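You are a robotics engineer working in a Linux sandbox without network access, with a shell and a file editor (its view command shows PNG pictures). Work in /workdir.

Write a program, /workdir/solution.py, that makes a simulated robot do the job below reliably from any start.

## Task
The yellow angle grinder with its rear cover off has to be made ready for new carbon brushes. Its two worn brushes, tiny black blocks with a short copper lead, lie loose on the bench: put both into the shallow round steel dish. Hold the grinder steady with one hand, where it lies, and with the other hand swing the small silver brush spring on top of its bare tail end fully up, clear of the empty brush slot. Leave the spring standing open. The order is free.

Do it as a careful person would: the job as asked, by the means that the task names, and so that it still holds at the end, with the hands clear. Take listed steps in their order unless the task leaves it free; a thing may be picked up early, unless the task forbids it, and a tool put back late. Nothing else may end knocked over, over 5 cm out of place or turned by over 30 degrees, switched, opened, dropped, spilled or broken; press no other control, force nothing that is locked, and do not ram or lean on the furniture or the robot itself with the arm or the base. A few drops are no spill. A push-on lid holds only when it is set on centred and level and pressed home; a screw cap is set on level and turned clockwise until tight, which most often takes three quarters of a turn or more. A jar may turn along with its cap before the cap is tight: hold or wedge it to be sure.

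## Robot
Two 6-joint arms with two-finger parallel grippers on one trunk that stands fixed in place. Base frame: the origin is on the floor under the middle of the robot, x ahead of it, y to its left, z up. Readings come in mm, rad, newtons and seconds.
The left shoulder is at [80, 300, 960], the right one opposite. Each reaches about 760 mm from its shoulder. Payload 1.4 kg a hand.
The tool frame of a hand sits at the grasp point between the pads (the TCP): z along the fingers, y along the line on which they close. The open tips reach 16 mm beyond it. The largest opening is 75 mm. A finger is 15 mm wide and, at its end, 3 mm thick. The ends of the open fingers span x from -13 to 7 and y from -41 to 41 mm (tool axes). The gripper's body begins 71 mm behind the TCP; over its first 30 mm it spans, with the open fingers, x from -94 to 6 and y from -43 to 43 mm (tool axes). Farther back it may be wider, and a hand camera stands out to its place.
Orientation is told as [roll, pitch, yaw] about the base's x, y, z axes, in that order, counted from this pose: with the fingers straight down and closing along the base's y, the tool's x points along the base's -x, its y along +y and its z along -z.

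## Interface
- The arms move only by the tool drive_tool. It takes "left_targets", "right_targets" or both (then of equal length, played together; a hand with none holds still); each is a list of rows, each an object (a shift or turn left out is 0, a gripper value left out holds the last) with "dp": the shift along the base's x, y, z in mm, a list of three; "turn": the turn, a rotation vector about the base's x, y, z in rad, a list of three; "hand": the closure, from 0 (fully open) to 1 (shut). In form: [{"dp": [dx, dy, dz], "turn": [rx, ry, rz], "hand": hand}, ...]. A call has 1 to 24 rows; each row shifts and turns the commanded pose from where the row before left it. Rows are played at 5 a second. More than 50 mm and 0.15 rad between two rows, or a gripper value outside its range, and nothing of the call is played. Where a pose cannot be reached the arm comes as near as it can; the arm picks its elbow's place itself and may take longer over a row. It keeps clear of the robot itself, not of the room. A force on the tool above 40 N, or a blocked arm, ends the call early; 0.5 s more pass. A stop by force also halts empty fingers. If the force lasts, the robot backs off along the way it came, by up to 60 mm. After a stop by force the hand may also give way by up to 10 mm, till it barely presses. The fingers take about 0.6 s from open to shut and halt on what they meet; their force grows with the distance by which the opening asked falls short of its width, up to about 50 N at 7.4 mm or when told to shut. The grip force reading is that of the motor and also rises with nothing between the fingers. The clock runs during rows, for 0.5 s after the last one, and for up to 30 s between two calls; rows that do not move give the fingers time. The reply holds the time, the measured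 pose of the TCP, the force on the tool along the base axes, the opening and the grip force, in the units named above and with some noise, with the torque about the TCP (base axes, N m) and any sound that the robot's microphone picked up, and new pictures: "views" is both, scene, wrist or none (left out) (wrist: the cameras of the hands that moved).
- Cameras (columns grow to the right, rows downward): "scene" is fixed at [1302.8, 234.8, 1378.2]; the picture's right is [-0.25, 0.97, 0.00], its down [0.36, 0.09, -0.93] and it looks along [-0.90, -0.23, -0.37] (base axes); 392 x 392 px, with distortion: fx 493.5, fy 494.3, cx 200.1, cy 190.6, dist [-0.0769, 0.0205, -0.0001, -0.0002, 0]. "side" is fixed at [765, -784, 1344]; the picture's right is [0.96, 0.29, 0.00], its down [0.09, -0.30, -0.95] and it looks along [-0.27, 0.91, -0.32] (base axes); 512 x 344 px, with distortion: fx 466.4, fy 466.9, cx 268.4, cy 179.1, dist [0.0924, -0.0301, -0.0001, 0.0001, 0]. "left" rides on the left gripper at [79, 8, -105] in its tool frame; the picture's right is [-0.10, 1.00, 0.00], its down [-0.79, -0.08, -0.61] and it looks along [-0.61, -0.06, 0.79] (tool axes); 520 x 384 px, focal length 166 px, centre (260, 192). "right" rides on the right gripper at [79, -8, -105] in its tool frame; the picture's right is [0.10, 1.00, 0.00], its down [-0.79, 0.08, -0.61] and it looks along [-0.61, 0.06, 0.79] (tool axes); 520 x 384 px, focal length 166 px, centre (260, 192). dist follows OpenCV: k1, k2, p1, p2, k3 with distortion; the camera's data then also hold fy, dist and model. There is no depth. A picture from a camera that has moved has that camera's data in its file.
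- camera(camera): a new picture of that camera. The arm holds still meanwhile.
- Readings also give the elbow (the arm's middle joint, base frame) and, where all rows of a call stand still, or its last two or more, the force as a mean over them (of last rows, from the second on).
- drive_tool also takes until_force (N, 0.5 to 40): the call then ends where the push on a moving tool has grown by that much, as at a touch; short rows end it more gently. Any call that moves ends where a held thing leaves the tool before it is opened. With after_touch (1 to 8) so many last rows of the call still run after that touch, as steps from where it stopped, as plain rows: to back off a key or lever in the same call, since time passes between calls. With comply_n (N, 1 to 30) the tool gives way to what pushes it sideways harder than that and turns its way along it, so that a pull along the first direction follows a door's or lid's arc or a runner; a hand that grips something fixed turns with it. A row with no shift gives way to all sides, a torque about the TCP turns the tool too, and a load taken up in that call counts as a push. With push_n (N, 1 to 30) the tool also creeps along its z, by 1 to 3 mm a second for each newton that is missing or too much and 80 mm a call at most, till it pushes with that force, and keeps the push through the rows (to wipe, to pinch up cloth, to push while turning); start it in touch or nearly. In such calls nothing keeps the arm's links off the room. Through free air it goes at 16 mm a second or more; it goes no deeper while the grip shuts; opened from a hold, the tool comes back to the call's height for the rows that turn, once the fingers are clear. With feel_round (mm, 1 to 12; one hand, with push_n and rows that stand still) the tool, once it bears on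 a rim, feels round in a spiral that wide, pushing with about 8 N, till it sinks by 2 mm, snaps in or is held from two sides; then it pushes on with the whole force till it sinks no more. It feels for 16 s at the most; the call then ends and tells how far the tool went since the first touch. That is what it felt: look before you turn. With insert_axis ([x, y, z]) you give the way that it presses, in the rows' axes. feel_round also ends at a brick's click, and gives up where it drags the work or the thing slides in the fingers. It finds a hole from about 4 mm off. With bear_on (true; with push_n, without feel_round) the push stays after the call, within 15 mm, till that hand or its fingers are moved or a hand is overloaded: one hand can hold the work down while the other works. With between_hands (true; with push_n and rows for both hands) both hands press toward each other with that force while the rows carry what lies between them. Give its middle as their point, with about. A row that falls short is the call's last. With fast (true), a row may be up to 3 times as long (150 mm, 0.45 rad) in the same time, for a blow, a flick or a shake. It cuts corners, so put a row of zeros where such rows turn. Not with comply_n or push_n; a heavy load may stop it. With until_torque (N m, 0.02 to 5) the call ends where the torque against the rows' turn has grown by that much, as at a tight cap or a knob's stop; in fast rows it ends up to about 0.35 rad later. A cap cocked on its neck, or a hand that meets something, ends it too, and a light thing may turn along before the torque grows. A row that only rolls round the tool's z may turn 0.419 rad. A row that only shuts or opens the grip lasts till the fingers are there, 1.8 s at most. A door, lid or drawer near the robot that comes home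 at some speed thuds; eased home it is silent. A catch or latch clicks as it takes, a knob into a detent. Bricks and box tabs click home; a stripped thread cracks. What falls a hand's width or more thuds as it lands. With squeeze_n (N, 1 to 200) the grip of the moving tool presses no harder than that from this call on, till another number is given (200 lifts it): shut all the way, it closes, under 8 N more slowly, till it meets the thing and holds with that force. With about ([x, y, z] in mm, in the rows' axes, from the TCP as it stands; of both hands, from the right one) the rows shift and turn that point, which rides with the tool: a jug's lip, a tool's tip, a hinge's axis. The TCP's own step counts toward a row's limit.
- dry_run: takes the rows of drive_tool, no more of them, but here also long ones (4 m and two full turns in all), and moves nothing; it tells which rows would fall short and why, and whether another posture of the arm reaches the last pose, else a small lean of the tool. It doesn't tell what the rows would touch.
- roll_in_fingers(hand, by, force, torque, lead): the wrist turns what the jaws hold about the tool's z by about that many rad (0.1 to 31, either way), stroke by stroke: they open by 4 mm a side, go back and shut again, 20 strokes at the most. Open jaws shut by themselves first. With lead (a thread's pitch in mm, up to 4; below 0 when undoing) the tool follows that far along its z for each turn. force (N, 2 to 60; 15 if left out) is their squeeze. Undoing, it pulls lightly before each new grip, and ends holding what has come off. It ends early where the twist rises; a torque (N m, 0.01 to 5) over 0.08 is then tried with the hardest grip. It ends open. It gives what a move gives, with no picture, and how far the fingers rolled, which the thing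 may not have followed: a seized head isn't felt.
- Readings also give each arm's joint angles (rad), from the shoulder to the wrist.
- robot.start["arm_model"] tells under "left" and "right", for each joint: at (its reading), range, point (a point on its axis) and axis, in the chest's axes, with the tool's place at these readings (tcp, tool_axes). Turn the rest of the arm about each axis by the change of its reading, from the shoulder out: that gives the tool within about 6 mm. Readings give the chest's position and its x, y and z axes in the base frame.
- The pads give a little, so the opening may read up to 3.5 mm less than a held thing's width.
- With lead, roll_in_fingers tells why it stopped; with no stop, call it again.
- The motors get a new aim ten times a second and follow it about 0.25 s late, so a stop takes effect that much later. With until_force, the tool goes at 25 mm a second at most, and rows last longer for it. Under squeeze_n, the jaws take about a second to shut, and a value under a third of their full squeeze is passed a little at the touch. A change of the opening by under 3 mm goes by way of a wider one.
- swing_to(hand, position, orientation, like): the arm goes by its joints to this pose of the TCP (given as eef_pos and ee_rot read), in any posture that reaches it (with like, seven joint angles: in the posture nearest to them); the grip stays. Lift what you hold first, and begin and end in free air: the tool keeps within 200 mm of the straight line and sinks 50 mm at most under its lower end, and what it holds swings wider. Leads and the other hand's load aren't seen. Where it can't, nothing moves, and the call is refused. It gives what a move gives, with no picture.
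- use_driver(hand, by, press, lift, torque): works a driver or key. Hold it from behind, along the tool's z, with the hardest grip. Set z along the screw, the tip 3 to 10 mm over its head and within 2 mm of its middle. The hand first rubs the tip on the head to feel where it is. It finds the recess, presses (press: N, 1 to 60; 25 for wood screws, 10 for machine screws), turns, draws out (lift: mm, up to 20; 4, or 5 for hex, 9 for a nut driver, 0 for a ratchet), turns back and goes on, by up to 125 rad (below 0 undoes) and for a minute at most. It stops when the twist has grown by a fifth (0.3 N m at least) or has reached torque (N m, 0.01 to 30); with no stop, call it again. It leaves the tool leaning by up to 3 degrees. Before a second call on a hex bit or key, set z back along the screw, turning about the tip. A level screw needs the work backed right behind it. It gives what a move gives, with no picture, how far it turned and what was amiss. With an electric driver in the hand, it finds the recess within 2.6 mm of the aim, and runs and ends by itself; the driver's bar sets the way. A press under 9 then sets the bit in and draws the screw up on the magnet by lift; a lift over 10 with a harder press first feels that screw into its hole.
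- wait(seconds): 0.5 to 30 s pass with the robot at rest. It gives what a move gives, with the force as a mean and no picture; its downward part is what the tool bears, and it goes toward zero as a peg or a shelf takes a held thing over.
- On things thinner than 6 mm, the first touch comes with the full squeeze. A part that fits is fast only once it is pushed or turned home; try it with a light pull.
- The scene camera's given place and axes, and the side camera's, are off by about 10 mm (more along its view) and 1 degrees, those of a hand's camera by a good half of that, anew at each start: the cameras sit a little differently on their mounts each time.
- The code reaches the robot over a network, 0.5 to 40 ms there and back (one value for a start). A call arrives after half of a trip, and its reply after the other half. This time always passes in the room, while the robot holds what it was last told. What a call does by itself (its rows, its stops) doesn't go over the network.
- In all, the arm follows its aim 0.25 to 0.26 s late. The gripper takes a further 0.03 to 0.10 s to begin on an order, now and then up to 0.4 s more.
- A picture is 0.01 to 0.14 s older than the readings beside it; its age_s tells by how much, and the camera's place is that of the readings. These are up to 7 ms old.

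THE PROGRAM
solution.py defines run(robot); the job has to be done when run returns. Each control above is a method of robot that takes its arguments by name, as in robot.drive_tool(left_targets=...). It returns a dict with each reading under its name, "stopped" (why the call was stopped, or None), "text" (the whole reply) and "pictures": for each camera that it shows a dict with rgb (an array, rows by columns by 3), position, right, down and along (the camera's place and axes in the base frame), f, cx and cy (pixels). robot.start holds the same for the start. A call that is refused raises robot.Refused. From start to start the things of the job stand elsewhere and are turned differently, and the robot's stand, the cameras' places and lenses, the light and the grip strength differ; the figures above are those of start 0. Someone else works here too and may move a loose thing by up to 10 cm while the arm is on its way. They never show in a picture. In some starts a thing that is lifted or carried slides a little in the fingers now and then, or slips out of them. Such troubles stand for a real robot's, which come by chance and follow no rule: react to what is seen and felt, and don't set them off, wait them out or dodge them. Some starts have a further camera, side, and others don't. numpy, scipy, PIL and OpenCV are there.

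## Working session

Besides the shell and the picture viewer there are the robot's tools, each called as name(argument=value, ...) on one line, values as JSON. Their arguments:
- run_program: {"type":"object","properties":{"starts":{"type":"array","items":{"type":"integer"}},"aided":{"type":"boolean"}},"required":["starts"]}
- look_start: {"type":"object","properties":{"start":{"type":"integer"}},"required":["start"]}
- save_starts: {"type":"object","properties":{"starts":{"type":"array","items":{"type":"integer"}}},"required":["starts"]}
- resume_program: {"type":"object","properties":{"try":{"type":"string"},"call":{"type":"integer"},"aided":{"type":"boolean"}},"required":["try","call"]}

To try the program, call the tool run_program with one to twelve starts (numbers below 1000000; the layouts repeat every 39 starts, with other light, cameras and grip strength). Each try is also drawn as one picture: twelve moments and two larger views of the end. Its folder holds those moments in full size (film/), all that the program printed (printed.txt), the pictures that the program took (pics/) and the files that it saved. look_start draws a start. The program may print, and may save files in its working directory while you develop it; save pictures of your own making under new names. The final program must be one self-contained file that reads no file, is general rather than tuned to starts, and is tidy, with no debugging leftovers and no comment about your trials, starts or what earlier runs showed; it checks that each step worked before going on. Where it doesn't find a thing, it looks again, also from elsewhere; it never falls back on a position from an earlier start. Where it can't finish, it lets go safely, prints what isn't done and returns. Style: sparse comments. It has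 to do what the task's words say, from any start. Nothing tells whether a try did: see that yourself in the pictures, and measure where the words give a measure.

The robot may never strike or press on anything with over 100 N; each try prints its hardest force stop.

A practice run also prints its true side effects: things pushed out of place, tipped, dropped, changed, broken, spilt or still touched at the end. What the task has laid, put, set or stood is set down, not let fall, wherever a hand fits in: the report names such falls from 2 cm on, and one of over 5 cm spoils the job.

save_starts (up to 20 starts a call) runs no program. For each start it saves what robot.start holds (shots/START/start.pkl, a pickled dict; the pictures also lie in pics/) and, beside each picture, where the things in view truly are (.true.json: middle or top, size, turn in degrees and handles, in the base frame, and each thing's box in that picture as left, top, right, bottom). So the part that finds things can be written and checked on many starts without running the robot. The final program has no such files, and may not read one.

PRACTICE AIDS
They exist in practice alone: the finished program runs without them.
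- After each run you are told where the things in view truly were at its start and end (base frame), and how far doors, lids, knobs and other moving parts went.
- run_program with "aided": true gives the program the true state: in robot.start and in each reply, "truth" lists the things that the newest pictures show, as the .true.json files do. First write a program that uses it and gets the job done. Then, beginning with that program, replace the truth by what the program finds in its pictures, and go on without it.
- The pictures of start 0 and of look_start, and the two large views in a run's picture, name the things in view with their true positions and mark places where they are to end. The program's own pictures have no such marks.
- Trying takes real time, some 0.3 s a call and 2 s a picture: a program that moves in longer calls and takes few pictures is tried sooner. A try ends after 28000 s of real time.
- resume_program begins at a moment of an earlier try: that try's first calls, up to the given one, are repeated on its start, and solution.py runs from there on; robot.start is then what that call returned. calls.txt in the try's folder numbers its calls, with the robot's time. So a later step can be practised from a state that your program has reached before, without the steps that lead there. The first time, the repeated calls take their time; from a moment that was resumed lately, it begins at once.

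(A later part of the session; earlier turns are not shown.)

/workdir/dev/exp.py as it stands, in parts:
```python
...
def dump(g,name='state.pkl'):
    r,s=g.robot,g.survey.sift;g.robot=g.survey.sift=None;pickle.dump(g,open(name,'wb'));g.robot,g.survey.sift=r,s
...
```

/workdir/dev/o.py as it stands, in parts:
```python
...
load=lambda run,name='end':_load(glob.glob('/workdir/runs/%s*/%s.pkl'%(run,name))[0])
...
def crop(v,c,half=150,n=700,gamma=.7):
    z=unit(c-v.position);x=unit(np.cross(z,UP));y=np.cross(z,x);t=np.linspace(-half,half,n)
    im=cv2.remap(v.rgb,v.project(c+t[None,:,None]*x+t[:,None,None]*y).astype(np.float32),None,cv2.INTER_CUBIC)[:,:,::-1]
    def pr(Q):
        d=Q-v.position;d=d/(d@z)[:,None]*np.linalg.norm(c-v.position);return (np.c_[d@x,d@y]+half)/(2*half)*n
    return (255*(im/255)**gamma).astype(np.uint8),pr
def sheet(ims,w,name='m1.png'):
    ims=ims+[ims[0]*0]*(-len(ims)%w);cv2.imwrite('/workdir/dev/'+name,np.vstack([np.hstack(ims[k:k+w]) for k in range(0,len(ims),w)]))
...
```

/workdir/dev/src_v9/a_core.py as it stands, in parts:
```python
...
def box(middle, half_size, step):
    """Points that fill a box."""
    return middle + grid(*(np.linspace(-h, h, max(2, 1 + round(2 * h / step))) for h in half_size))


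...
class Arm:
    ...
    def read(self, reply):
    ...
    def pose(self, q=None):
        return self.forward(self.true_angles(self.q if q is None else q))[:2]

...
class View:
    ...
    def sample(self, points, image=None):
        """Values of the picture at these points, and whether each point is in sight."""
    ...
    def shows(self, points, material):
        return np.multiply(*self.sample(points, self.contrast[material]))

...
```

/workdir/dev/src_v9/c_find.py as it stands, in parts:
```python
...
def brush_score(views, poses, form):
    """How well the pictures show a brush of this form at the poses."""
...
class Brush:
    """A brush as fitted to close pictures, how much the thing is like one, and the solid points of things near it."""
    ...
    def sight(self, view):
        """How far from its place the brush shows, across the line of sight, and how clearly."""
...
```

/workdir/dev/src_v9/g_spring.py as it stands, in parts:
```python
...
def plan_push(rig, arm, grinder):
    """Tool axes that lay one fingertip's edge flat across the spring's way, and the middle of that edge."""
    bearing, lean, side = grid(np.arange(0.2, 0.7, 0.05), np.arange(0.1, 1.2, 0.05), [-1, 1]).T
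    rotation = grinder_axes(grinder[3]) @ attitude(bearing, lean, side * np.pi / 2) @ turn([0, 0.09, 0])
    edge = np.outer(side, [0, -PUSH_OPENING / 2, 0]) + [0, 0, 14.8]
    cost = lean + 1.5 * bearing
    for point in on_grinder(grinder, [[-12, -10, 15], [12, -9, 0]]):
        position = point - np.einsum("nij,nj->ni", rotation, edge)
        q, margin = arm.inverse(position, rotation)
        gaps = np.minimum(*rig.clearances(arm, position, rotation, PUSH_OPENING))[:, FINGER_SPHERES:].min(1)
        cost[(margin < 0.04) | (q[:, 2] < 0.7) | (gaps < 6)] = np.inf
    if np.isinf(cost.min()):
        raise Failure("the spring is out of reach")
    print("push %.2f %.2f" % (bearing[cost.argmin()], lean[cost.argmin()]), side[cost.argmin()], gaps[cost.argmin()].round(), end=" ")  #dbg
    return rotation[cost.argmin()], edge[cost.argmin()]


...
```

```bash
cd /workdir; for s in 599 411 560; do echo == $s; cut -c1-330 runs/095_start$s/dbg.txt | grep -v '^$' | head -70; done
```

```text
== 599
map 918.391741930474 [718.   68.  959.4] 0.7236050846350607 [583.2 116.9 974.8  -0. ] 0.39553843746655876
<map_room call 60>
lead 0.35 [700. -81. 931.] False right 3 dish  0.26 [0.52 bulk 0.00 copper 0.14 block 1.00] gold 0.39 close 0.52 [-0.6 -1.4 -1.6] u [276.   0.   0.]
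<brush0 call 74>
pinch cost 0.03 lean 0.71 tilt -0.61 open 14 bend 0.78 gap 15.2 [-2.7 -0.2 -2.1] others 0
sight [-0.   1.5  0.9] 0.93 [0.3 0.7 0.6] 1.13 [ 0.4 -1.3 -0.8] [-0.2  0.1  0.8] shut 6.2 lifted 6.2
release cost 1.98 lean 1.16 tilt -0.38 bend 0.63 gap 3.7 [-28.2  -6.9  41.1]
dish [0. 2. 0.] 0.42 down [-0.8 -0.2 -1.9] 6.2
dish [0. 0. 2.] 0.90 0.27 [ 23.  -2. -26.] 0.11 [ 20.   6. -26.] 
lead 0.24 [789. -49. 932.] False right 3 dish [-2. -6.  2.] 0.48 [0.40 bulk 0.03 copper 0.12 block 1.00] gold -0.05 close 0.00 [ 2.3  1.2 -2.4] w [13.  0.  0.]
lead 0.18 [ 720. -100.  918.] True right 4 dish [-2. -4.  2.] 0.54 
lead 0.18 [550.  70. 918.] True left 4 dish [ 0.  0. -2.] 0.71 
lead 0.18 [720. 240. 918.] True left 4 dish [-2.  4.  0.] 0.51 
lead 0.18 [535.  17. 922.] False left 3 dish [ 0.  2. -2.] 0.38 [0.18 bulk 0.04 copper 0.01 block 0.78] gold -0.07 close 0.00 [ 0.2 -2.1 -2.6] w [160.   0.  90.]
lead 0.17 [728. 382. 931.] False left 3 dish  0.09 [0.60 bulk 0.91 copper 0.09 block 1.00] gold 0.47 close 0.00 [ 16.8 -10.8  -5.5] u [279.   0.   0.]
lead 0.17 [ 550. -100.  918.] True left 4 dish  0.08 
lead 0.21 [565.  47. 934.] False left 3 dish [ 0.  0. -4.] 0.58 [0.18 bulk 1.00 copper 0.57 block 1.00] gold 0.50 close 0.00 [-2.1  2.3 -5. ] u [287.  60.   0.]
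lead 0.16 [869. 255. 923.] False left 2 dish  0.19 [0.19 bulk 0.24 copper 0.03 block 0.94] gold -0.08 close 0.00 [ 0.8 -1.6 -2.5] w [242.   0. -90.]
lead 0.16 [ 720. -270.  918.] True right 4 dish  0.13 
lead 0.15 [ 550. -270.  918.] True right 4 dish  0.07 
lead 0.14 [ 720. -440.  918.] True right 4 dish  0.02 Not done: the brushes are not both in the dish (no further brush is to be seen).
<stow_brushes call 295>
watch [ 3.   1.5 -7.8  0. ] 0.83 4 0.61
body [ 1.5  5.  -1.   0.1] 0.59
above 0.25 [ 0.6 -4.2  0.   0. ] hold [-1.9  0.9  1.9] [1.4 0.6 1.3] 57.0 15.4
<held call 341>
push 0.25 0.75 1.0 49.0 sight [-0.1 -1.3  0.   0. ] 0.91 level 2.8 end 7.8,-7.8,5.0 after 18
watch [-0.5  0.7  0.5  0. ] 0.97 83 0.47
watch [0.2 0.6 0.1 0. ] 0.97 80 0.48
<open_spring call 403>
<withdraw call 407>
== 411
map 915.6248412438845 [710.   30.  956.6] 0.6351158588662286 [585.9  69.9 972.1   0. ] 0.4216572880669432
<map_room call 60>
lead 0.38 [ 698. -132.  927.] False right 3 dish [0. 2. 0.] 0.39 [0.57 bulk 0.00 copper 0.13 block 0.95] gold 0.29 close 0.57 [-2.1  3.4  0.7] u [272.   0.   0.]
<brush0 call 75>
pinch cost 0.02 lean 0.65 tilt -0.55 open 13 bend 0.81 gap 15.7 [-2.4  0.  -2.8] others 1
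sight [0.  1.5 0.7] 0.97 [0.1 1.4 0.9] 1.24 [ 0.5 -0.6 -0.1] [-0.6  0.5  0.9] shut 6.6 lifted 6.5
release cost 0.82 lean 1.08 tilt -0.77 bend 0.67 gap 6.4 [-15.1  24.9  36.9]
dish [0. 2. 4.] 0.59 down [-0.2  0.9  0.6] 6.5
dish [0. 4. 2.] 0.92 0.14 [ -8.  52. -24.] dish [ 2.  0. -2.] 0.66 0.20 [ -5.  54. -28.] 0.03 [-48. -42. -26.] 
lead 0.23 [744. 316. 927.] False left 3 dish  0.14 [0.54 bulk 0.48 copper 0.05 block 1.00] gold 0.31 close 0.00 [ 1.4  5.1 -2.4] u [305.   0.  90.]
lead 0.18 [ 720. -100.  916.] True right 4 dish [ 2. -4. -4.] 0.52 
lead 0.28 [785. -70. 927.] False right 3 dish [ 0. -6. -2.] 0.33 [0.53 bulk 0.01 copper 0.06 block 0.91] gold 0.23 [0.46 bulk 0.00 copper 0.16 block 0.72] gold 0.24 close 0.46 [-0.3  1.  -0.6] w [243.   0.   0.]
<brush1 call 190>
pinch cost 0.11 lean 1.15 tilt -0.91 open 14 bend 0.63 gap 10.5 [ 2.4  0.3 -0.2] others 0
drag cost 1.74 open 30 reach 765 [0.45, 1.28, -1.57, 11.47] bend 0.53 gap 11.8 height 11.3
drag cost 0.94 open 65 reach 765 [-0.24, 1.36, 1.67, 15.26] bend 0.66 gap 15.1 height 12.4
sight [-1.5  1.2  0.9] 0.65 [-1.1  0.6  0.5] 0.63 lifted 13.8
lead 1.00 [785. -69. 916.] False right 3 dish [ 2.  0. -6.] 0.43 [0.39 bulk 0.00 copper 0.07 block 0.68] gold 0.18 [0.41 bulk 0.00 copper 0.12 block 0.66] gold 0.18 close 0.35 [0.  0.4 9.7] w [251.   0.   0.]
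<brush2 call 224>
pinch cost 0.12 lean 1.14 tilt -0.90 open 12 bend 0.60 gap 10.4 [ 2.7 -0.1  0. ] others 0
drag cost 1.69 open 30 reach 765 [0.45, 1.28, -1.57, 12.08] bend 0.53 gap 11.3 height 11.0
drag cost 0.93 open 65 reach 765 [-0.23, 1.35, 1.67, 15.23] bend 0.66 gap 15.1 height 12.1
sight [ 0.3 -0.2 -0.2] 0.54 [-0.5  0.3  0.2] 0.64 lifted 11.9
lead 1.00 [785. -69. 916.] False right 3 dish [ 2. -6. -2.] 0.64 [0.41 bulk 0.00 copper 0.12 block 0.77] gold 0.14 close 0.19 [ 1.  -2.7 10.1] w [248.   0.   0.]
lead 0.26 [785. -69. 916.] True right 4 dish [ 2. -4. -2.] 0.62 
lead 0.18 [550.  70. 916.] True left 4 dish [ 0. -2. -4.] 0.58 
lead 0.17 [ 550. -100.  916.] True left 4 dish [ 0. -4. -4.] 0.40 
lead 0.17 [720. 240. 916.] True left 4 dish [-2. 10.  0.] 0.33 
lead 0.20 [745. 321. 922.] False left 3 dish  0.13 [0.41 bulk 0.25 copper 0.03 block 1.00] gold 0.47 [0.49 bulk 0.22 copper 0.04 block 0.99] gold 0.47 close 0.00 [ 1.6 -0.1 -2.2] w [284.  90.   0.]
lead 0.20 [720. 299. 918.] False left 3 dish  0.22 [0.42 bulk 0.65 copper 0.05 block 0.96] gold 0.43 close 0.00 [24.7 23.7  4.4] u [245.   0.   0.]
lead 0.16 [ 720. -270.  916.] True right 4 dish  0.10 
lead 0.16 [ 570. -363.  918.] False right 3 dish  0.02 [0.14 bulk 0.81 copper 0.17 block 1.00] gold 0.50 close 0.00 [ 8.  20.7 16.3] u [210.   0.   0.]
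lead 0.14 [ 720. -440.  916.] True right 4 dish  0.00 Not done: the brushes are not both in the dish (no further brush is to be seen).
<stow_brushes call 387>
watch [-1.2 -0.1 -7.8  0. ] 0.87 5 0.40
body [ 2.7  2.1  2.1 -0. ] 0.57
above 0.27 [ 2.1 -1.4  0.   0. ] hold [0.6 0.9 0.2] [-2.9 -0.1  0.4] 58.9 16.5
<held call 430>
push 0.20 0.60 1.0 54.0 sight [ 1.4 -2.3  0.   0. ] 0.90 level 2.4 end 7.4,-9.1,1.6 after 23
watch [-0.7  2.8  0.2  0. ] 0.93 81 0.22
watch [ 0.2 -0.  -0.3  0. ] 0.86 81 0.39
<open_spring call 502>
<withdraw call 505>
== 560
map 918.5275634239126 [716.   66.  959.5] 0.6685061215342503 [588.3 116.9 973.8   0. ] 0.4804611997740887
<map_room call 60>
lead 0.40 [700. -84. 931.] False right 3 dish [ 0. -6.  2.] 0.36 [0.63 bulk 0.01 copper 0.14 block 0.92] gold 0.46 close 0.63 [-1.8 -1.  -1. ] u [270.   0.   0.]
<brush0 call 74>
pinch cost 0.02 lean 0.71 tilt -0.61 open 13 bend 0.79 gap 15.7 [-2.5  0.1 -2.1] others 4
sight [-0.   1.3  0.8] 1.11 [0.2 1.  0.7] 1.30 [ 0.4 -0.9  0. ] [-0.8 -0.4 -0.4] shut 6.3 lifted 6.3
release cost 1.97 lean 1.24 tilt -0.53 bend 0.68 gap 3.5 [-13.3  -4.3  41.7]
dish [0. 2. 0.] 0.41 down [ 0.7  0.6 -0.2] 6.3
dish [0. 0. 2.] 0.88 0.40 [-10. -15. -26.] 0.03 [-23.  -4. -24.] 
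lead 0.20 [789. -51. 931.] False right 3 dish [2. 0. 0.] 0.49 [0.39 bulk 0.00 copper 0.16 block 0.99] gold 0.28 close 0.39 [ 2.3  2.8 -1.3] w [14.  0.  0.]
<brush1 call 131>
pinch cost 0.53 lean 1.26 tilt -0.87 open 12 bend 0.43 gap 4.9 [ 3.  -1.5  0.4] others 0
drag cost 1.47 open 30 reach 767 [0.24, 1.29, -1.57, 12.82] bend 0.46 gap 13.7 height 13.5
drag cost 1.11 open 65 reach 767 [0.23, 1.39, -1.64, 15.04] bend 0.62 gap 13.0 height 13.7
sight [-0.2 -0.1 -0.3] 1.17 over [-0.  -5.7  2.3] on [ 0.4 -5.2  0.2] 3 dragged [-45.7 -25.4  -1.9] [7.5 2.3 2.4] [-0.2 -0.   2.1  1.9 -0.1 -0. ]
lead 1.00 [773. -60. 919.] False right 3 dish [ 2. -2.  0.] 0.42 [0.51 bulk 0.01 copper 0.14 block 1.00] gold 0.32 [0.54 bulk 0.00 copper 0.17 block 0.99] gold 0.32 close 0.54 [16.6 12.5 11.4] w [14.  0.  0.]
<brush2 call 162>
pinch cost 0.52 lean 1.17 tilt -0.92 open 14 bend 0.42 gap 6.0 [ 2.9 -1.3  0.2] others 0
drag cost 1.39 open 30 reach 765 [0.25, 1.29, -1.57, 13.19] bend 0.50 gap 13.9 height 13.5
drag cost 1.04 open 65 reach 765 [0.23, 1.39, -1.65, 14.95] bend 0.64 gap 13.3 height 13.8
sight [-0.5  0.  -0.4] 1.13 over [-0.1  0.   5. ] on [-1.  -0.5  0. ] 4 dragged [-48.1 -21.6  -3. ] [7.  4.8 2.2] [-0.2  0.2  2.2  2.1 -0.1 -0.1]
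lead 1.00 [771. -59. 919.] False right 3 dish [2. 0. 2.] 0.59 [0.46 bulk 0.00 copper 0.17 block 0.97] gold 0.37 [0.50 bulk 0.00 copper 0.17 block 0.96] gold 0.39 close 0.50 [22.2 12.4  1.7] w [12. 60.  0.]
<brush3 call 197>
pinch cost 1.17 lean 1.20 tilt -0.81 open 12 bend 0.42 gap 7.3 [ 8.1 -2.2 14.1] others 0
drag cost 2.36 open 30 reach 766 [0.25, 1.24, -1.57, 9.14] bend 0.42 gap 12.0 height 6.4
drag cost 1.17 open 65 reach 766 [0.23, 1.38, -1.59, 14.36] bend 0.60 gap 12.3 height 7.2
sight [0.2 0.3 0.5] 1.28 over [-1.3  0.9  5.2] on [-2.6  1.   0.5] 4 dragged [-48.9 -19.4  -3. ] [7.  3.  1.3] [-0.3  0.3  1.9  2.1  0.  -0.3]
lead 1.00 [775. -58. 919.] False right 3 dish [ 0. -4.  4.] 0.44 [0.51 bulk 0.02 copper 0.15 block 0.97] gold 0.17 close 0.37 [ 7.4  8.8 12.4] w [14.  0.  0.]
<brush4 call 225>
pinch cost 0.44 lean 1.14 tilt -0.91 open 12 bend 0.52 gap 9.6 [ 2.2 -2.  -0.4] others 1
drag cost 0.83 open 30 reach 758 [0.24, 1.28, -1.58, 14.11] bend 0.63 gap 15.8 height 13.6
drag cost 0.80 open 65 reach 758 [0.26, 1.33, -1.66, 16.46] bend 0.63 gap 16.7 height 13.6
sight [ 0.2 -0.1 -0.1] 1.17 over [ 1.8 -6.3  4.6] on [-0.3 -6.6  0.2] 4 dragged [-45.  -28.4  -5.6] [7.9 4.1 1.8] [-0.2  0.3  1.7  2.1 -0.3 -0.2]
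lead 1.00 [765. -61. 919.] False right 3 dish  0.16 [0.59 bulk 0.02 copper 0.15 block 0.97] gold 0.40 close 0.59 [3.9 5.6 2.7] w [69.  0. 90.]
<brush5 call 255>
pinch cost 1.03 lean 1.08 tilt -0.63 open 12 bend 0.42 gap 5.9 [ 4.4 -3.7 14.1] others 1
drag cost 0.58 open 30 reach 739 [0.2, 1.13, -1.55, 15.89] bend 0.56 gap 21.6 height 4.0
drag cost 0.49 open 65 reach 739 [0.29, 1.2, -1.64, 16.57] bend 0.67 gap 26.0 height 3.9
sight [-0.3  0.1  0. ] 1.13 over [ 3.  -6.3  9. ] on [-1.2 -6.9  2.4] 4 dragged [-44.6 -29.1   2.7] [6.6 2.7 1.7] [-0.3  0.5  1.7  3.9 -0.1  0.7]
lead 1.00 [751. -69. 919.] False right 3 dish  0.28 [0.12 bulk 0.02 copper 0.25 block 0.44] gold 0.44 [0.54 bulk 0.00 copper 0.27 block 0.99] gold 0.43 close 0.54 [-27.8  -8.9   3.3] u [193. 240.   0.]
<brush6 call 291>
pinch cost 0.43 lean 0.75 tilt -0.66 open 12 bend 0.57 gap 12.4 [-5.1 -2.7  1.9] others 1
drag cost 0.08 open 30 reach 689 [0.32, 0.91, -1.6, 16.9] bend 0.75 gap 26.9 height 6.2
drag cost 0.17 open 65 reach 689 [0.36, 0.95, -1.57, 16.58] bend 0.64 gap 41.1 height 6.7
sight [0.1 0.2 0.2] 1.15 over [ 0.2  0.1 15.4] on [-3.2 -0.2  1.2] 4 dragged [-47.6 -24.9   1.2] [4.1 1.9 2.4] [-0.2  0.2  2.1  2.4  0.1  0.8]
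lead 1.00 [706. -90. 919.] False right 3 dish  0.29 [0.19 bulk 0.00 copper 0.03 block 0.92] gold -0.00 [0.52 bulk 0.02 copper 0.24 block 1.00] gold 0.51 close 0.52 [-29.  -12.7   2.2] w [315.   0. -90.]
<brush7 call 332>
pinch cost 0.06 lean 0.79 tilt 0.00 open 21 bend 0.81 gap 15.4 [-5.7 -0.4 10.2] others 9
sight [0.1 0.1 0.3] 0.82 [ 0.5 -0.6  1.1] 0.53 [-0.8 -0.3 -1.1] [-0.5 -0.2 -0.3] shut 5.1 lifted 5.1
release cost 2.46 lean 1.01 tilt 0.85 bend 0.60 gap 4.2 [-26.1  10.   40.5]
dish [0. 4. 2.] 0.84 down [-0.2  0.8 -1.2] 5.1
dish [2. 2. 2.] 0.96 0.32 [ -6.  48. -23.] 0.23 [ -9. -13. -26.] <stow_brushes call 388>
watch [-3.9  1.6 -2.1  0. ] 0.81 5 0.69
body [-0.2  0.9  1.2 -0.1] 0.47
above 0.26 [-2.6  0.9  0.   0. ] hold [-5.5  0.1 -5. ] [-2.9  0.5  1. ] 58.3 17.4
<held call 436>
push 0.20 0.75 1.0 51.0 sight [-0.2 -2.3  0.   0. ] 0.89 level 2.7 end 7.4,-7.9,3.6 after 19
watch [ 0.4  0.3 -1.   0. ] 0.95 79 0.58
watch [ 0.5  0.1 -1.5  0. ] 0.94 79 0.29
<open_spring call 496>
<withdraw call 498>
```

```bash
cd /workdir; cat dev/o.py; ls dev | tail -80 | tr '\n' ' '
```

```text
import sys,glob,pickle,time,json
src='\n\n'.join(open(f).read() for f in sorted(glob.glob('/workdir/src/*.py')))+open('/workdir/dev/hooks.py').read()
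exec(compile(src,'sol','exec'))
load=lambda run,name='end':_load(glob.glob('/workdir/runs/%s*/%s.pkl'%(run,name))[0])
def logs(run): return pickle.load(open(glob.glob('/workdir/runs/%s*/log.pkl'%run)[0],'rb'))
def crop(v,c,half=150,n=700,gamma=.7):
    z=unit(c-v.position);x=unit(np.cross(z,UP));y=np.cross(z,x);t=np.linspace(-half,half,n)
    im=cv2.remap(v.rgb,v.project(c+t[None,:,None]*x+t[:,None,None]*y).astype(np.float32),None,cv2.INTER_CUBIC)[:,:,::-1]
    def pr(Q):
        d=Q-v.position;d=d/(d@z)[:,None]*np.linalg.norm(c-v.position);return (np.c_[d@x,d@y]+half)/(2*half)*n
    return (255*(im/255)**gamma).astype(np.uint8),pr
def sheet(ims,w,name='m1.png'):
    ims=ims+[ims[0]*0]*(-len(ims)%w);cv2.imwrite('/workdir/dev/'+name,np.vstack([np.hstack(ims[k:k+w]) for k in range(0,len(ims),w)]))
def truths(s):
    T={}
    for f in glob.glob('/workdir/shots/%d/pics/*.true.json'%(s%39)):
        d=json.load(open(f));d=d if isinstance(d,list) else d.get('things',d)
        for t in d: T[t['name']]=t
    return T
resume=_resume
t42.py t43.py t44.py t45.py t46.py t47.py t48.py t49.py t5.py t50.py t51.py t52.py t53.py t54.py t55.py t56.py t57.py t58.py t59.py t6.py t60.py t61.py t62.py t7.py t70.py t71.py t72.py t73.py t74.py t75.py t76.log t76.py t77.py t78.py t79.py t8.py t80.py t81.py t82.py t83.py t84.py t85.py t86.py t87.py t88.py t89.py t9.py t90.py t91.py t92.py t93.py t94.py t95.py t96.py t_corr.py t_drag.py t_red.py t_red2.py t_sight.py ver.py verf.py x_close.py x_drag.py x_drag2.py x_fine.py x_fine2.py x_fine3.py x_hook.py x_lift.py x_loop.py x_move.py x_pin.py x_press.py x_rep.py x_save.py x_scatter.py x_slip.py x_spin.py x_tmp.py x_turn.py 
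```

```bash
cd /workdir; cat > dev/u1.py <<'E'
exec(open('/workdir/dev/o.py').read())
ims=[]
for run,ks in (('095_start599',[0,1]),('095_start411',[0,2,3,4])):
    rig,keep,_=load(run)
    for k in ks:
        views,place,lk,term=keep[k]
        print(run,k,lk,term,[round(float(v.shows(box(term,[1.2]*3,1.2),'gold').mean()),2) for v in views],[round(np.linalg.norm(v.position-term)) for v in views],[v.support for v in views])
        row=[]
        for v in views:
            im,pr=crop(v,term,25,240);p=pr(term[None])[0].astype(int);cv2.circle(im,tuple(p),14,(0,0,255),1);row.append(im)
        ims+=row+[row[0]*0]*(5-len(row))
sheet(ims,5)
E
python dev/u1.py
```

```text
095_start599 0 0.5165394 [699.4 -82.6 929.2] [-0.02, 0.01, 0.4] [132, 140, 123] [141, 167, 208]
095_start599 1 0.0 [791.  -47.6 930. ] [0.06, -0.04, 0.0] [151, 172, 197] [187, 357, 341]
095_start411 0 0.5669954 [ 695.4 -129.1  927.3] [-0.02, -0.06, 0.11] [129, 105, 174] [143, 191, 91]
095_start411 2 0.45698267 [784.7 -69.  926. ] [0.11, 0.02, 0.02, 0.07, 0.06] [159, 147, 140, 135, 192] [253, 315, 247, 221, 449]
095_start411 3 0.34758773 [784.7 -68.6 925.3] [0.1, 0.06, 0.04, 0.04, 0.09] [125, 166, 202, 195, 129] [182, 385, 271, 395, 154]
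095_start411 4 0.19229083 [785.7 -71.3 925.7] [0.04, 0.11, 0.03] [142, 201, 213] [219, 371, 419]
```

View /workdir/dev/m1.png

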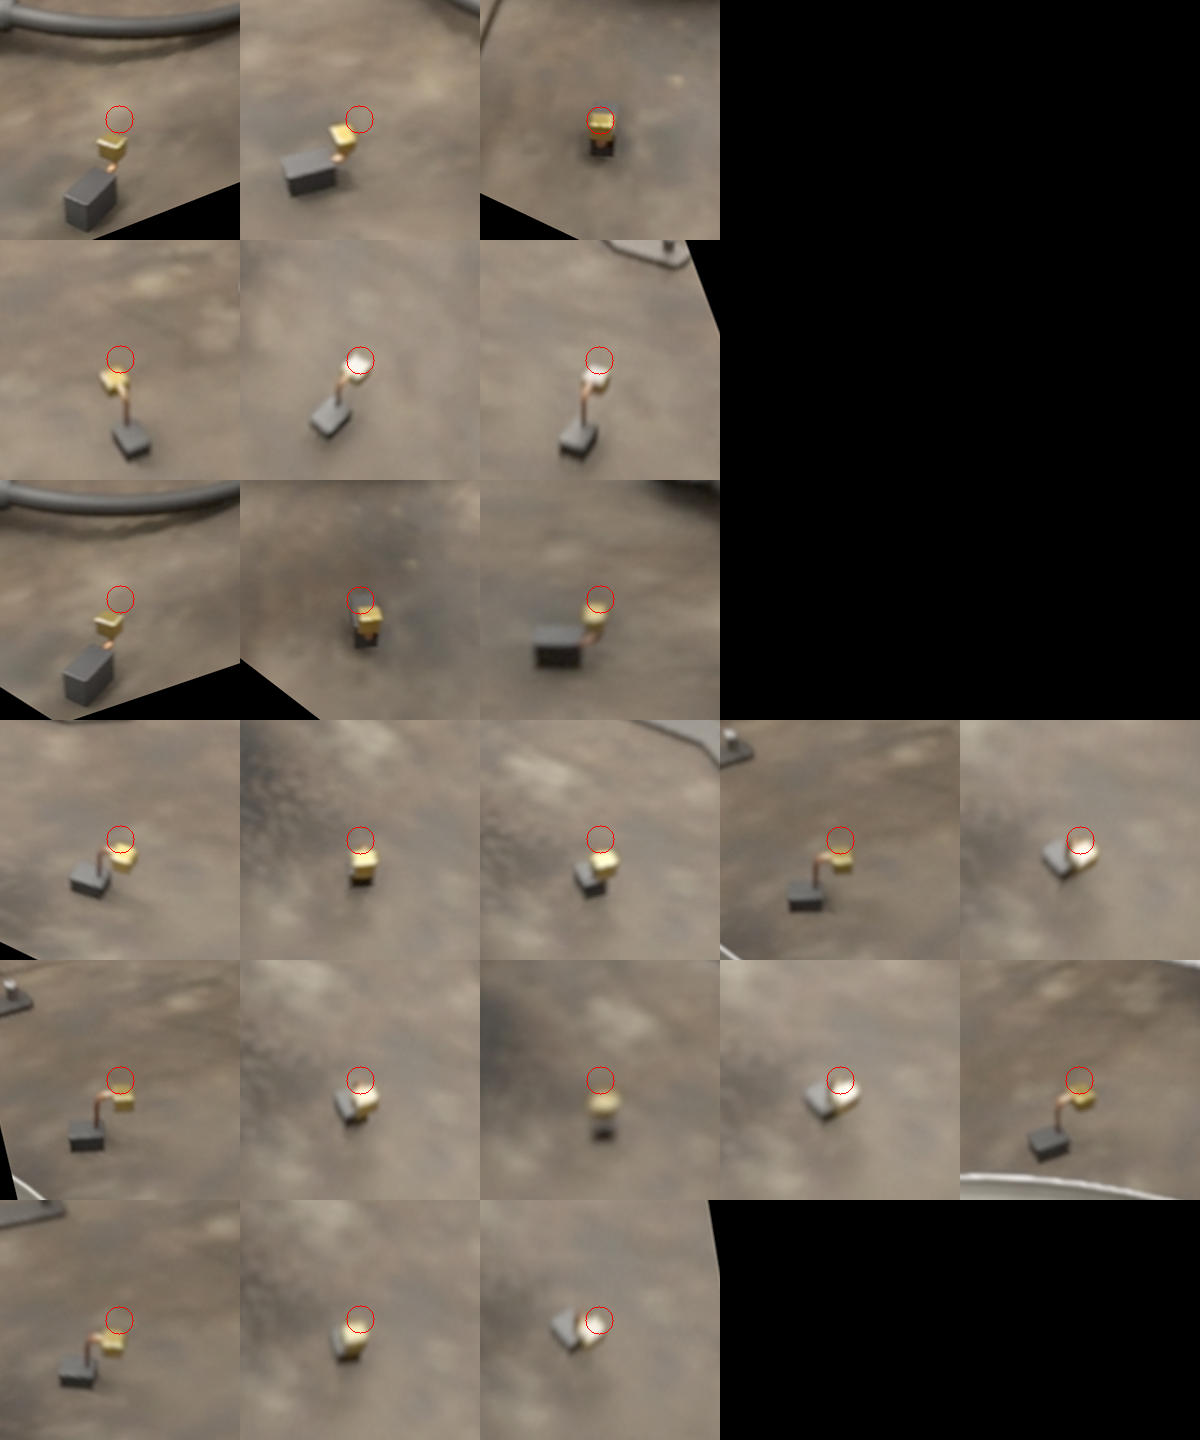

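```bash
cd /workdir; ls runs/*/end.pkl | wc -l; du -sh runs; df -h . | tail -1; cat dev/t131.py | head -50; cat dev/t_sight.py; ls runs/*/end.pkl | awk -F/ '{print $2}' | tr '\n' ' '
```

```text
36
11G	runs
/dev/vda        252G   13G   69G  16% /
from o import *
import os,multiprocessing as mp
cv2.setNumThreads(1)
def redo(run,tie=None,name='map_room',spread=None):
    rig=load(run,name);rig=rig[0] if name=='end' else rig;S=rig.survey;V,L,F=S.views,S.links,S.first
    if spread is not None: Survey.SPREAD[18:]=spread
    N=Survey(S.arms);N.views,N.links,N.first=V,L,F
    for a in rig.arms: a.calibration[:]=0
    for v in V: v.play[:]=0;v.place()
    if tie: tie(N)
    rig.survey=N;return rig,measure_bench(N)
def one(run):
    s=int(run.split('start')[1]);T=truths(s);out=[]
    for spread in (1e-3,20):
        rig,b=redo(run,spread=spread);V=rig.survey.views
        d,f=find_dish(V,Area(*WORKSPACE,2),b);e=np.r_[d[:2]-T['steel parts dish']['centre'][:2],b-920]
        out.append((e,f,np.degrees([v.play for v in V]).std(0),[a.calibration.copy() for a in rig.arms],[a.home for a in rig.arms]))
    return run,out
if __name__=='__main__':
    seen={}
    for d in sorted(glob.glob('/workdir/runs/0[4-9]*/map_room.pkl'))[::-1]:
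        run=d.split('/')[3];seen.setdefault(int(run.split('start')[1])%39,run)
    R=mp.Pool(os.cpu_count()).map(one,[seen[s] for s in sorted(seen)])
    pickle.dump(R,open('t131.pkl','wb'))
    for run,out in R:
        print('%2d'%(int(run.split('start')[1])%39),*[(o[0].round(),(100*o[2]).round()) for o in out],*[np.r_[np.degrees(c[[0,3,4]]),c[18:]] for c in out[1][3]])
exec(open('/workdir/dev/o.py').read())
import io,contextlib
rig,keep,_=load('089_start369');V=rig.survey.views;ims=[]
for k in keep:
    if len(k)==4 and k[2]>0.22:
        views,place,_l,term=k
        with contextlib.redirect_stdout(io.StringIO()): b=Brush(views,term,rig.room.bench)
        i=[id(v) for v in V].index(id(views[-1]))
        for v in V[i+1:i+3]:
            s,c=b.sight(v);print(term,s,'%.2f'%c)
            im,pr=crop(v,b.terminal,22,178)
            for p in pr(b.points+s): cv2.circle(im,tuple(int(x) for x in p),1,(0,255,0),-1)
            ims.append(im)
sheet(ims,7)
075_start348 075_start349 075_start351 075_start352 075_start353 075_start354 075_start355 076_start356 076_start357 076_start358 076_start359 076_start360 076_start361 077_start365 077_start404 085_start372 085_start443 085_start482 085_start521 086_start362 086_start364 086_start366 086_start367 086_start368 086_start369 086_start519 088_start369 089_start369 090_start364 091_start519 095_start382 095_start400 095_start411 095_start558 095_start560 095_start599 
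```

```bash
cd /workdir; cat > dev/u2.py <<'E'
exec(open('/workdir/dev/o.py').read())
import io,contextlib,re,multiprocessing as mp
cv2.setNumThreads(1)
def one(run):
    rig,keep,_=load(run);out=[]
    for n,k in enumerate(keep):
        if len(k)!=4: continue
        views,place,lk,term=k
        o=io.StringIO()
        with contextlib.redirect_stdout(o): b=Brush(views,term,rig.room.bench)
        f=[float(x) for x in re.findall(r'-?\d\.\d\d',o.getvalue())]
        pts=box(b.terminal,[1.2]*3,1.2)
        gold=[float(v.shows(pts,'gold').mean()) for v in views]
        goldmax=[float(v.shows(box(b.terminal,[2]*3,1),'gold').max()) for v in views]
        rgb=[v.sample(pts)[0].mean(0) for v in views]
        fits=[float(brush_score([v],b.pose[None],b.form)[0]) for v in views]
        fit=float(brush_score(views,b.pose[None],b.form)[0])
        ims=[crop(v,b.terminal,20,80)[0] for v in views]
        out.append(dict(run=run,n=n,old=lk,new=b.likeness,f=f,gold=gold,goldmax=goldmax,rgb=rgb,fits=fits,fit=fit,ims=ims,term=b.terminal))
    return out
if __name__=='__main__':
    runs=[d.split('/')[3] for d in sorted(glob.glob('/workdir/runs/*/end.pkl'))]
    R=sum(mp.Pool(2,maxtasksperchild=1).map(one,runs,1),[])
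    pickle.dump(R,open('/workdir/dev/u2.pkl','wb'));print(len(R))
E
export OMP_NUM_THREADS=1 OPENBLAS_NUM_THREADS=1; time python dev/u2.py
```

```text
188
real	0m36.484s
user	0m59.877s
sys	0m4.921s
```

```bash
cd /workdir; cat > dev/u3.py <<'E'
exec(open('/workdir/dev/o.py').read())
R=pickle.load(open('/workdir/dev/u2.pkl','rb'))
np.set_printoptions(precision=2)
pos=[r for r in R if min(r['old'],r['new'])>0.3]
print(len(pos))
for name,g in dict(brass=lambda r:r['f'][0],bulk=lambda r:r['f'][1],copper=lambda r:r['f'][2],block=lambda r:r['f'][3],goldmed=lambda r:r['f'][4],goldbest=lambda r:max(r['gold']),gmax=lambda r:max(r['goldmax']),gmaxmed=lambda r:np.median(r['goldmax']),fit=lambda r:r['fit'],fitmin=lambda r:min(r['fits'])).items():
    print(name,np.percentile([g(r) for r in pos],[0,2,10,50,90,100]))
ims=[]
k=0
for r in sorted(R,key=lambda r:-r['fit']):
    if min(r['old'],r['new'])<=0.3:
        print(k,r['run'][-3:],r['n'],'%.2f %.2f'%(r['old'],r['new']),r['f'],'best %.2f gmax %.2f fit %.2f'%(max(r['gold']),max(r['goldmax']),r['fit']))
        im=np.hstack((r['ims']+[r['ims'][0]*0])[:3]);cv2.putText(im,str(k),(2,12),0,.45,(0,0,255),1);ims.append(im);k+=1
sheet(ims,5)
E
python dev/u3.py
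```

```text
114
brass [0.31 0.32 0.34 0.46 0.63 0.72]
bulk [0.   0.   0.   0.01 0.05 0.26]
copper [0.09 0.12 0.16 0.22 0.3  0.69]
block [0.68 0.89 0.93 0.99 1.   1.  ]
goldmed [0.21 0.29 0.35 0.42 0.49 0.53]
goldbest [0.35 0.36 0.4  0.48 0.54 0.57]
gmax [0.58 0.6  0.6  0.6  0.6  0.6 ]
gmaxmed [0.54 0.57 0.6  0.6  0.6  0.6 ]
fit [0.81 1.14 1.26 1.73 1.98 2.27]
fitmin [0.   0.89 1.24 1.51 1.83 2.13]
0 519 1 0.27 0.35 [0.35, 0.33, 0.42, 1.0, 0.5] best 0.51 gmax 0.60 fit 2.22
1 519 0 0.37 0.26 [0.26, 0.0, 0.24, 1.0, 0.46] best 0.49 gmax 0.60 fit 1.92
2 368 1 0.00 0.00 [0.61, 0.62, 0.06, 1.0, 0.45] best 0.56 gmax 0.60 fit 1.89
3 443 6 0.53 0.27 [0.27, 0.01, 0.2, 1.0, 0.43] best 0.46 gmax 0.60 fit 1.85
4 369 1 0.00 0.00 [0.59, 0.58, 0.05, 1.0, 0.53] best 0.54 gmax 0.60 fit 1.85
5 382 1 0.00 0.00 [0.6, 0.58, 0.05, 1.0, 0.5] best 0.57 gmax 0.60 fit 1.82
6 482 7 0.00 0.00 [0.61, 0.45, 0.08, 1.0, 0.48] best 0.52 gmax 0.59 fit 1.78
7 358 1 0.00 0.00 [0.6, 0.56, 0.07, 0.99, 0.56] best 0.56 gmax 0.60 fit 1.78
8 482 1 0.00 0.00 [0.66, 0.67, 0.06, 1.0, 0.39] best 0.48 gmax 0.57 fit 1.75
9 348 0 0.00 0.00 [0.63, 0.52, 0.05, 1.0, 0.48] best 0.51 gmax 0.59 fit 1.74
10 369 2 0.00 0.00 [0.66, 0.78, 0.07, 1.0, 0.42] best 0.51 gmax 0.58 fit 1.72
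11 404 23 0.00 0.00 [0.64, 0.73, 0.05, 1.0, 0.4] best 0.46 gmax 0.56 fit 1.71
12 365 21 0.00 0.00 [0.55, 0.89, 0.08, 1.0, 0.42] best 0.56 gmax 0.60 fit 1.71
13 372 0 0.00 0.00 [0.53, 0.68, 0.05, 1.0, 0.47] best 0.51 gmax 0.59 fit 1.69
14 365 22 0.00 0.00 [0.56, 0.57, 0.04, 1.0, 0.49] best 0.52 gmax 0.59 fit 1.68
15 404 22 0.00 0.00 [0.62, 0.52, 0.02, 1.0, 0.42] best 0.48 gmax 0.55 fit 1.67
16 365 15 0.00 0.00 [0.63, 0.58, 0.05, 1.0, 0.49] best 0.55 gmax 0.58 fit 1.67
17 599 3 0.00 0.00 [0.53, 0.93, 0.08, 1.0, 0.47] best 0.49 gmax 0.60 fit 1.65
18 599 4 0.00 0.00 [0.18, 1.0, 0.2, 1.0, 0.29] best 0.52 gmax 0.60 fit 1.64
19 369 7 0.00 0.00 [0.57, 0.5, 0.03, 0.79, 0.52] best 0.55 gmax 0.60 fit 1.59
20 369 8 0.00 0.00 [0.55, 0.46, 0.05, 0.95, 0.48] best 0.54 gmax 0.57 fit 1.58
21 358 2 0.00 0.00 [0.54, 0.93, 0.04, 1.0, 0.49] best 0.57 gmax 0.60 fit 1.57
22 369 6 0.03 0.03 [0.41, 0.14, 0.24, 0.94, 0.05] best 0.44 gmax 0.60 fit 1.57
23 369 0 0.00 0.00 [0.51, 0.61, 0.07, 0.89, 0.53] best 0.53 gmax 0.59 fit 1.55
24 558 1 0.00 0.00 [0.5, 0.45, 0.06, 0.96, 0.5] best 0.57 gmax 0.60 fit 1.53
25 411 6 0.00 0.00 [0.53, 0.36, 0.05, 1.0, 0.45] best 0.46 gmax 0.58 fit 1.50
26 365 6 0.44 0.30 [0.3, 0.0, 0.17, 0.87, 0.36] best 0.36 gmax 0.60 fit 1.48
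27 411 1 0.00 0.00 [0.5, 0.46, 0.05, 1.0, 0.31] best 0.50 gmax 0.58 fit 1.47
28 411 5 0.00 0.00 [0.48, 0.18, 0.04, 0.99, 0.47] best 0.57 gmax 0.60 fit 1.42
29 482 6 0.00 0.00 [0.41, 0.02, 0.23, 0.04, 0.42] best 0.50 gmax 0.60 fit 1.41
30 365 8 0.42 0.30 [0.3, 0.01, 0.17, 0.93, 0.32] best 0.35 gmax 0.60 fit 1.39
31 482 2 0.40 0.25 [0.25, 0.0, 0.14, 0.99, 0.32] best 0.37 gmax 0.59 fit 1.38
32 404 13 0.01 0.32 [0.32, 0.0, 0.13, 0.95, 0.36] best 0.40 gmax 0.60 fit 1.38
33 404 17 0.46 0.24 [0.24, 0.01, 0.17, 0.93, 0.37] best 0.42 gmax 0.60 fit 1.36
34 404 9 0.46 0.27 [0.27, 0.01, 0.18, 0.85, 0.38] best 0.39 gmax 0.60 fit 1.34
35 482 4 0.00 0.32 [0.32, 0.03, 0.18, 0.95, 0.39] best 0.41 gmax 0.60 fit 1.31
36 404 11 0.00 0.32 [0.32, 0.0, 0.13, 0.97, 0.37] best 0.43 gmax 0.60 fit 1.29
37 365 10 0.00 0.29 [0.29, 0.01, 0.18, 0.95, 0.37] best 0.37 gmax 0.60 fit 1.28
38 560 4 0.37 0.25 [0.35, 0.02, 0.15, 0.97, 0.17] best 0.41 gmax 0.60 fit 1.27
39 404 12 0.45 0.27 [0.27, 0.04, 0.16, 0.96, 0.38] best 0.39 gmax 0.60 fit 1.26
40 404 8 0.00 0.37 [0.37, 0.0, 0.13, 0.95, 0.37] best 0.44 gmax 0.60 fit 1.26
41 365 7 0.00 0.51 [0.51, 0.02, 0.2, 0.91, 0.39] best 0.43 gmax 0.60 fit 1.23
42 365 3 0.46 0.28 [0.28, 0.0, 0.15, 0.89, 0.36] best 0.40 gmax 0.60 fit 1.22
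43 365 5 0.00 0.29 [0.29, 0.0, 0.15, 0.91, 0.35] best 0.39 gmax 0.60 fit 1.21
44 369 0 0.00 0.00 [0.5, 0.21, 0.05, 0.56, 0.53] best 0.55 gmax 0.60 fit 1.19
45 365 2 0.00 0.27 [0.27, 0.0, 0.18, 0.9, 0.39] best 0.40 gmax 0.60 fit 1.18
46 365 24 0.00 0.00 [0.21, 0.51, 0.08, 0.9, 0.14] best 0.19 gmax 0.50 fit 1.14
47 365 27 0.00 0.00 [0.2, 0.53, 0.03, 1.0, -0.04] best -0.04 gmax 0.12 fit 1.12
48 599 1 0.00 0.00 [0.25, 0.04, 0.13, 1.0, -0.04] best 0.29 gmax 0.52 fit 1.06
49 369 9 0.00 0.00 [0.28, 0.76, 0.07, 1.0, 0.12] best 0.18 gmax 0.22 fit 1.05
50 369 1 0.00 0.15 [0.3, 0.45, 0.24, 0.99, 0.14] best 0.15 gmax 0.60 fit 1.04
51 411 7 0.00 0.00 [0.11, 0.92, 0.12, 1.0, -0.05] best 0.00 gmax 0.44 fit 1.02
52 360 1 0.00 0.00 [0.31, 0.59, 0.11, 1.0, 0.05] best 0.41 gmax 0.60 fit 0.95
53 365 20 0.00 0.00 [0.17, 0.55, 0.02, 1.0, -0.05] best -0.04 gmax 0.14 fit 0.87
54 404 24 0.00 0.00 [0.18, 0.59, 0.02, 1.0, -0.06] best -0.04 gmax 0.05 fit 0.84
55 372 2 0.49 0.02 [0.47, 0.0, 0.17, 0.15, 0.32] best 0.44 gmax 0.60 fit 0.83
56 365 25 0.00 0.00 [0.1, 0.93, 0.0, 1.0, 0.0] best 0.00 gmax 0.05 fit 0.83
57 411 4 0.19 0.25 [0.39, 0.0, 0.11, 0.67, 0.16] best 0.33 gmax 0.59 fit 0.81
58 599 5 0.00 0.00 [0.19, 0.22, 0.02, 0.92, -0.09] best -0.09 gmax 0.11 fit 0.78
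59 365 19 0.00 0.00 [0.21, 0.03, 0.02, 0.84, -0.07] best -0.05 gmax 0.08 fit 0.77
60 369 5 0.00 0.00 [0.22, 0.25, 0.02, 0.93, -0.07] best -0.06 gmax -0.01 fit 0.66
61 369 4 0.00 0.00 [0.23, 0.1, 0.02, 0.85, -0.07] best -0.07 gmax 0.04 fit 0.65
62 411 3 0.35 0.29 [0.38, 0.0, 0.14, 0.61, 0.18] best 0.44 gmax 0.60 fit 0.65
63 482 8 0.00 0.00 [0.15, 0.03, 0.02, 0.81, -0.07] best -0.06 gmax 0.04 fit 0.64
64 365 18 0.00 0.00 [0.2, 0.71, 0.04, 1.0, -0.02] best 0.03 gmax 0.06 fit 0.63
65 365 23 0.00 0.00 [0.24, 0.55, 0.02, 1.0, 0.01] best 0.05 gmax 0.13 fit 0.60
66 369 3 0.00 0.00 [0.21, 0.24, 0.02, 0.74, -0.08] best -0.08 gmax 0.01 fit 0.59
67 404 20 0.00 0.00 [0.22, 0.32, 0.01, 0.86, -0.06] best -0.06 gmax 0.06 fit 0.53
68 365 16 0.00 0.00 [0.21, 0.13, 0.03, 0.76, -0.06] best -0.05 gmax 0.15 fit 0.50
69 365 26 0.00 0.00 [0.09, 0.24, 0.03, 0.99, -0.0] best 0.03 gmax 0.06 fit 0.34
70 599 2 0.00 0.00 [0.13, 0.01, 0.02, 0.76, -0.01] best 0.01 gmax 0.03 fit 0.15
71 404 4 0.00 0.00 [0.05, 0.0, 0.02, 0.43, 0.0] best 0.01 gmax 0.04 fit -0.20
72 404 2 0.00 0.00 [0.06, 0.0, 0.04, 0.06, 0.01] best 0.08 gmax 0.42 fit -0.24
73 404 6 0.00 0.00 [0.04, 0.0, 0.01, 0.23, -0.01] best 0.01 gmax 0.04 fit -0.34
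```

View /workdir/dev/m1.png

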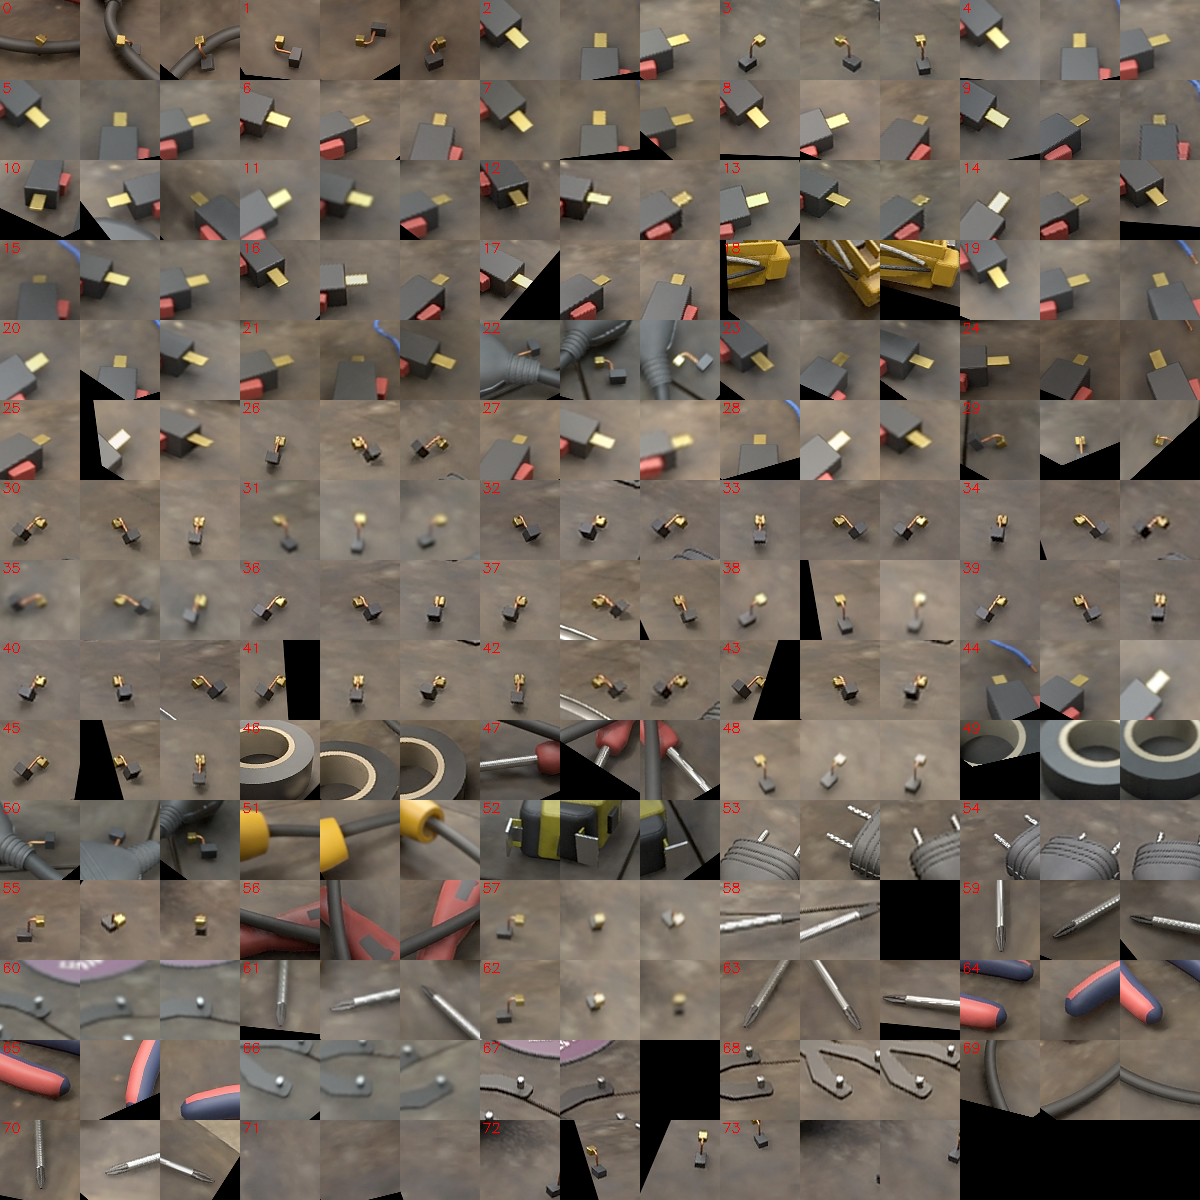

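```bash
cd /workdir; cat > dev/u4.py <<'E'
exec(open('/workdir/dev/o.py').read())
import io,contextlib
np.set_printoptions(precision=2)
rig,keep,_=load('095_start411');V=rig.survey.views;ims=[]
for k in keep:
    if len(k)==4 and k[2]>0.22:
        views,place,_l,term=k
        with contextlib.redirect_stdout(io.StringIO()): b=Brush(views,term,rig.room.bench)
        i=[id(v) for v in V].index(id(views[-1]))
        print(i,np.array([brush_score([v],b.pose[None],b.form)[0] for v in views]))
        for v in V[i+1:i+3]:
            s,c=b.sight(v);print(term,s,'%.2f'%c)
            im,pr=crop(v,b.terminal,22,200)
            for p in pr(b.points+s): cv2.circle(im,tuple(int(x) for x in p),1,(0,255,0),-1)
            ims.append(im)
i=[id(v) for v in V].index(id(keep[0][0][-1]))
for v in V[i+4:i+10]:
    ims.append(crop(v,rig.room.dish+[-6,53,-28],30,200)[0])
sheet(ims,6)
R=pickle.load(open('/workdir/dev/u2.pkl','rb'))
print(np.percentile([np.mean(r['fits']) for r in R if r['new']>.22],[0,2,10,30,50,90]))
E
python dev/u4.py; cat runs/0[5-9]*/dbg.txt | grep -o "^sight \[[^]]*\] [0-9.-]*" | awk '{print $NF}' | sort -n | awk '{a[NR]=$1} END{for(i=1;i<=25;i++)printf "%s ",a[i]; print "n",NR, "median",a[int(NR/2)]}'
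```

```text
20 [1.24 1.98 1.4 ]
[ 695.44 -129.05  927.32] [0.09 1.16 0.6 ] 0.97
[ 695.44 -129.05  927.32] [-0.05  0.84  0.48] 1.24
41 [1.17 0.96 0.88 1.08 0.81]
[784.65 -69.01 926.03] [-0.39  0.61  0.84] 0.60
[784.65 -69.01 926.03] [-0.63  0.56  0.77] 0.54
48 [1.17 0.79 0.52 0.69 1.23]
[784.69 -68.59 925.32] [0.35 0.03 0.37] 0.43
[784.69 -68.59 925.32] [0.14 0.13 0.42] 0.54
[0.88 1.07 1.32 1.45 1.72 2.  ]
0.15 0.25 0.46 0.54 0.54 0.54 0.58 0.65 0.69 0.71 0.77 0.79 0.80 0.82 0.82 0.87 0.89 0.90 0.90 0.91 0.91 0.91 0.93 0.93 0.94 n 283 median 1.36
```

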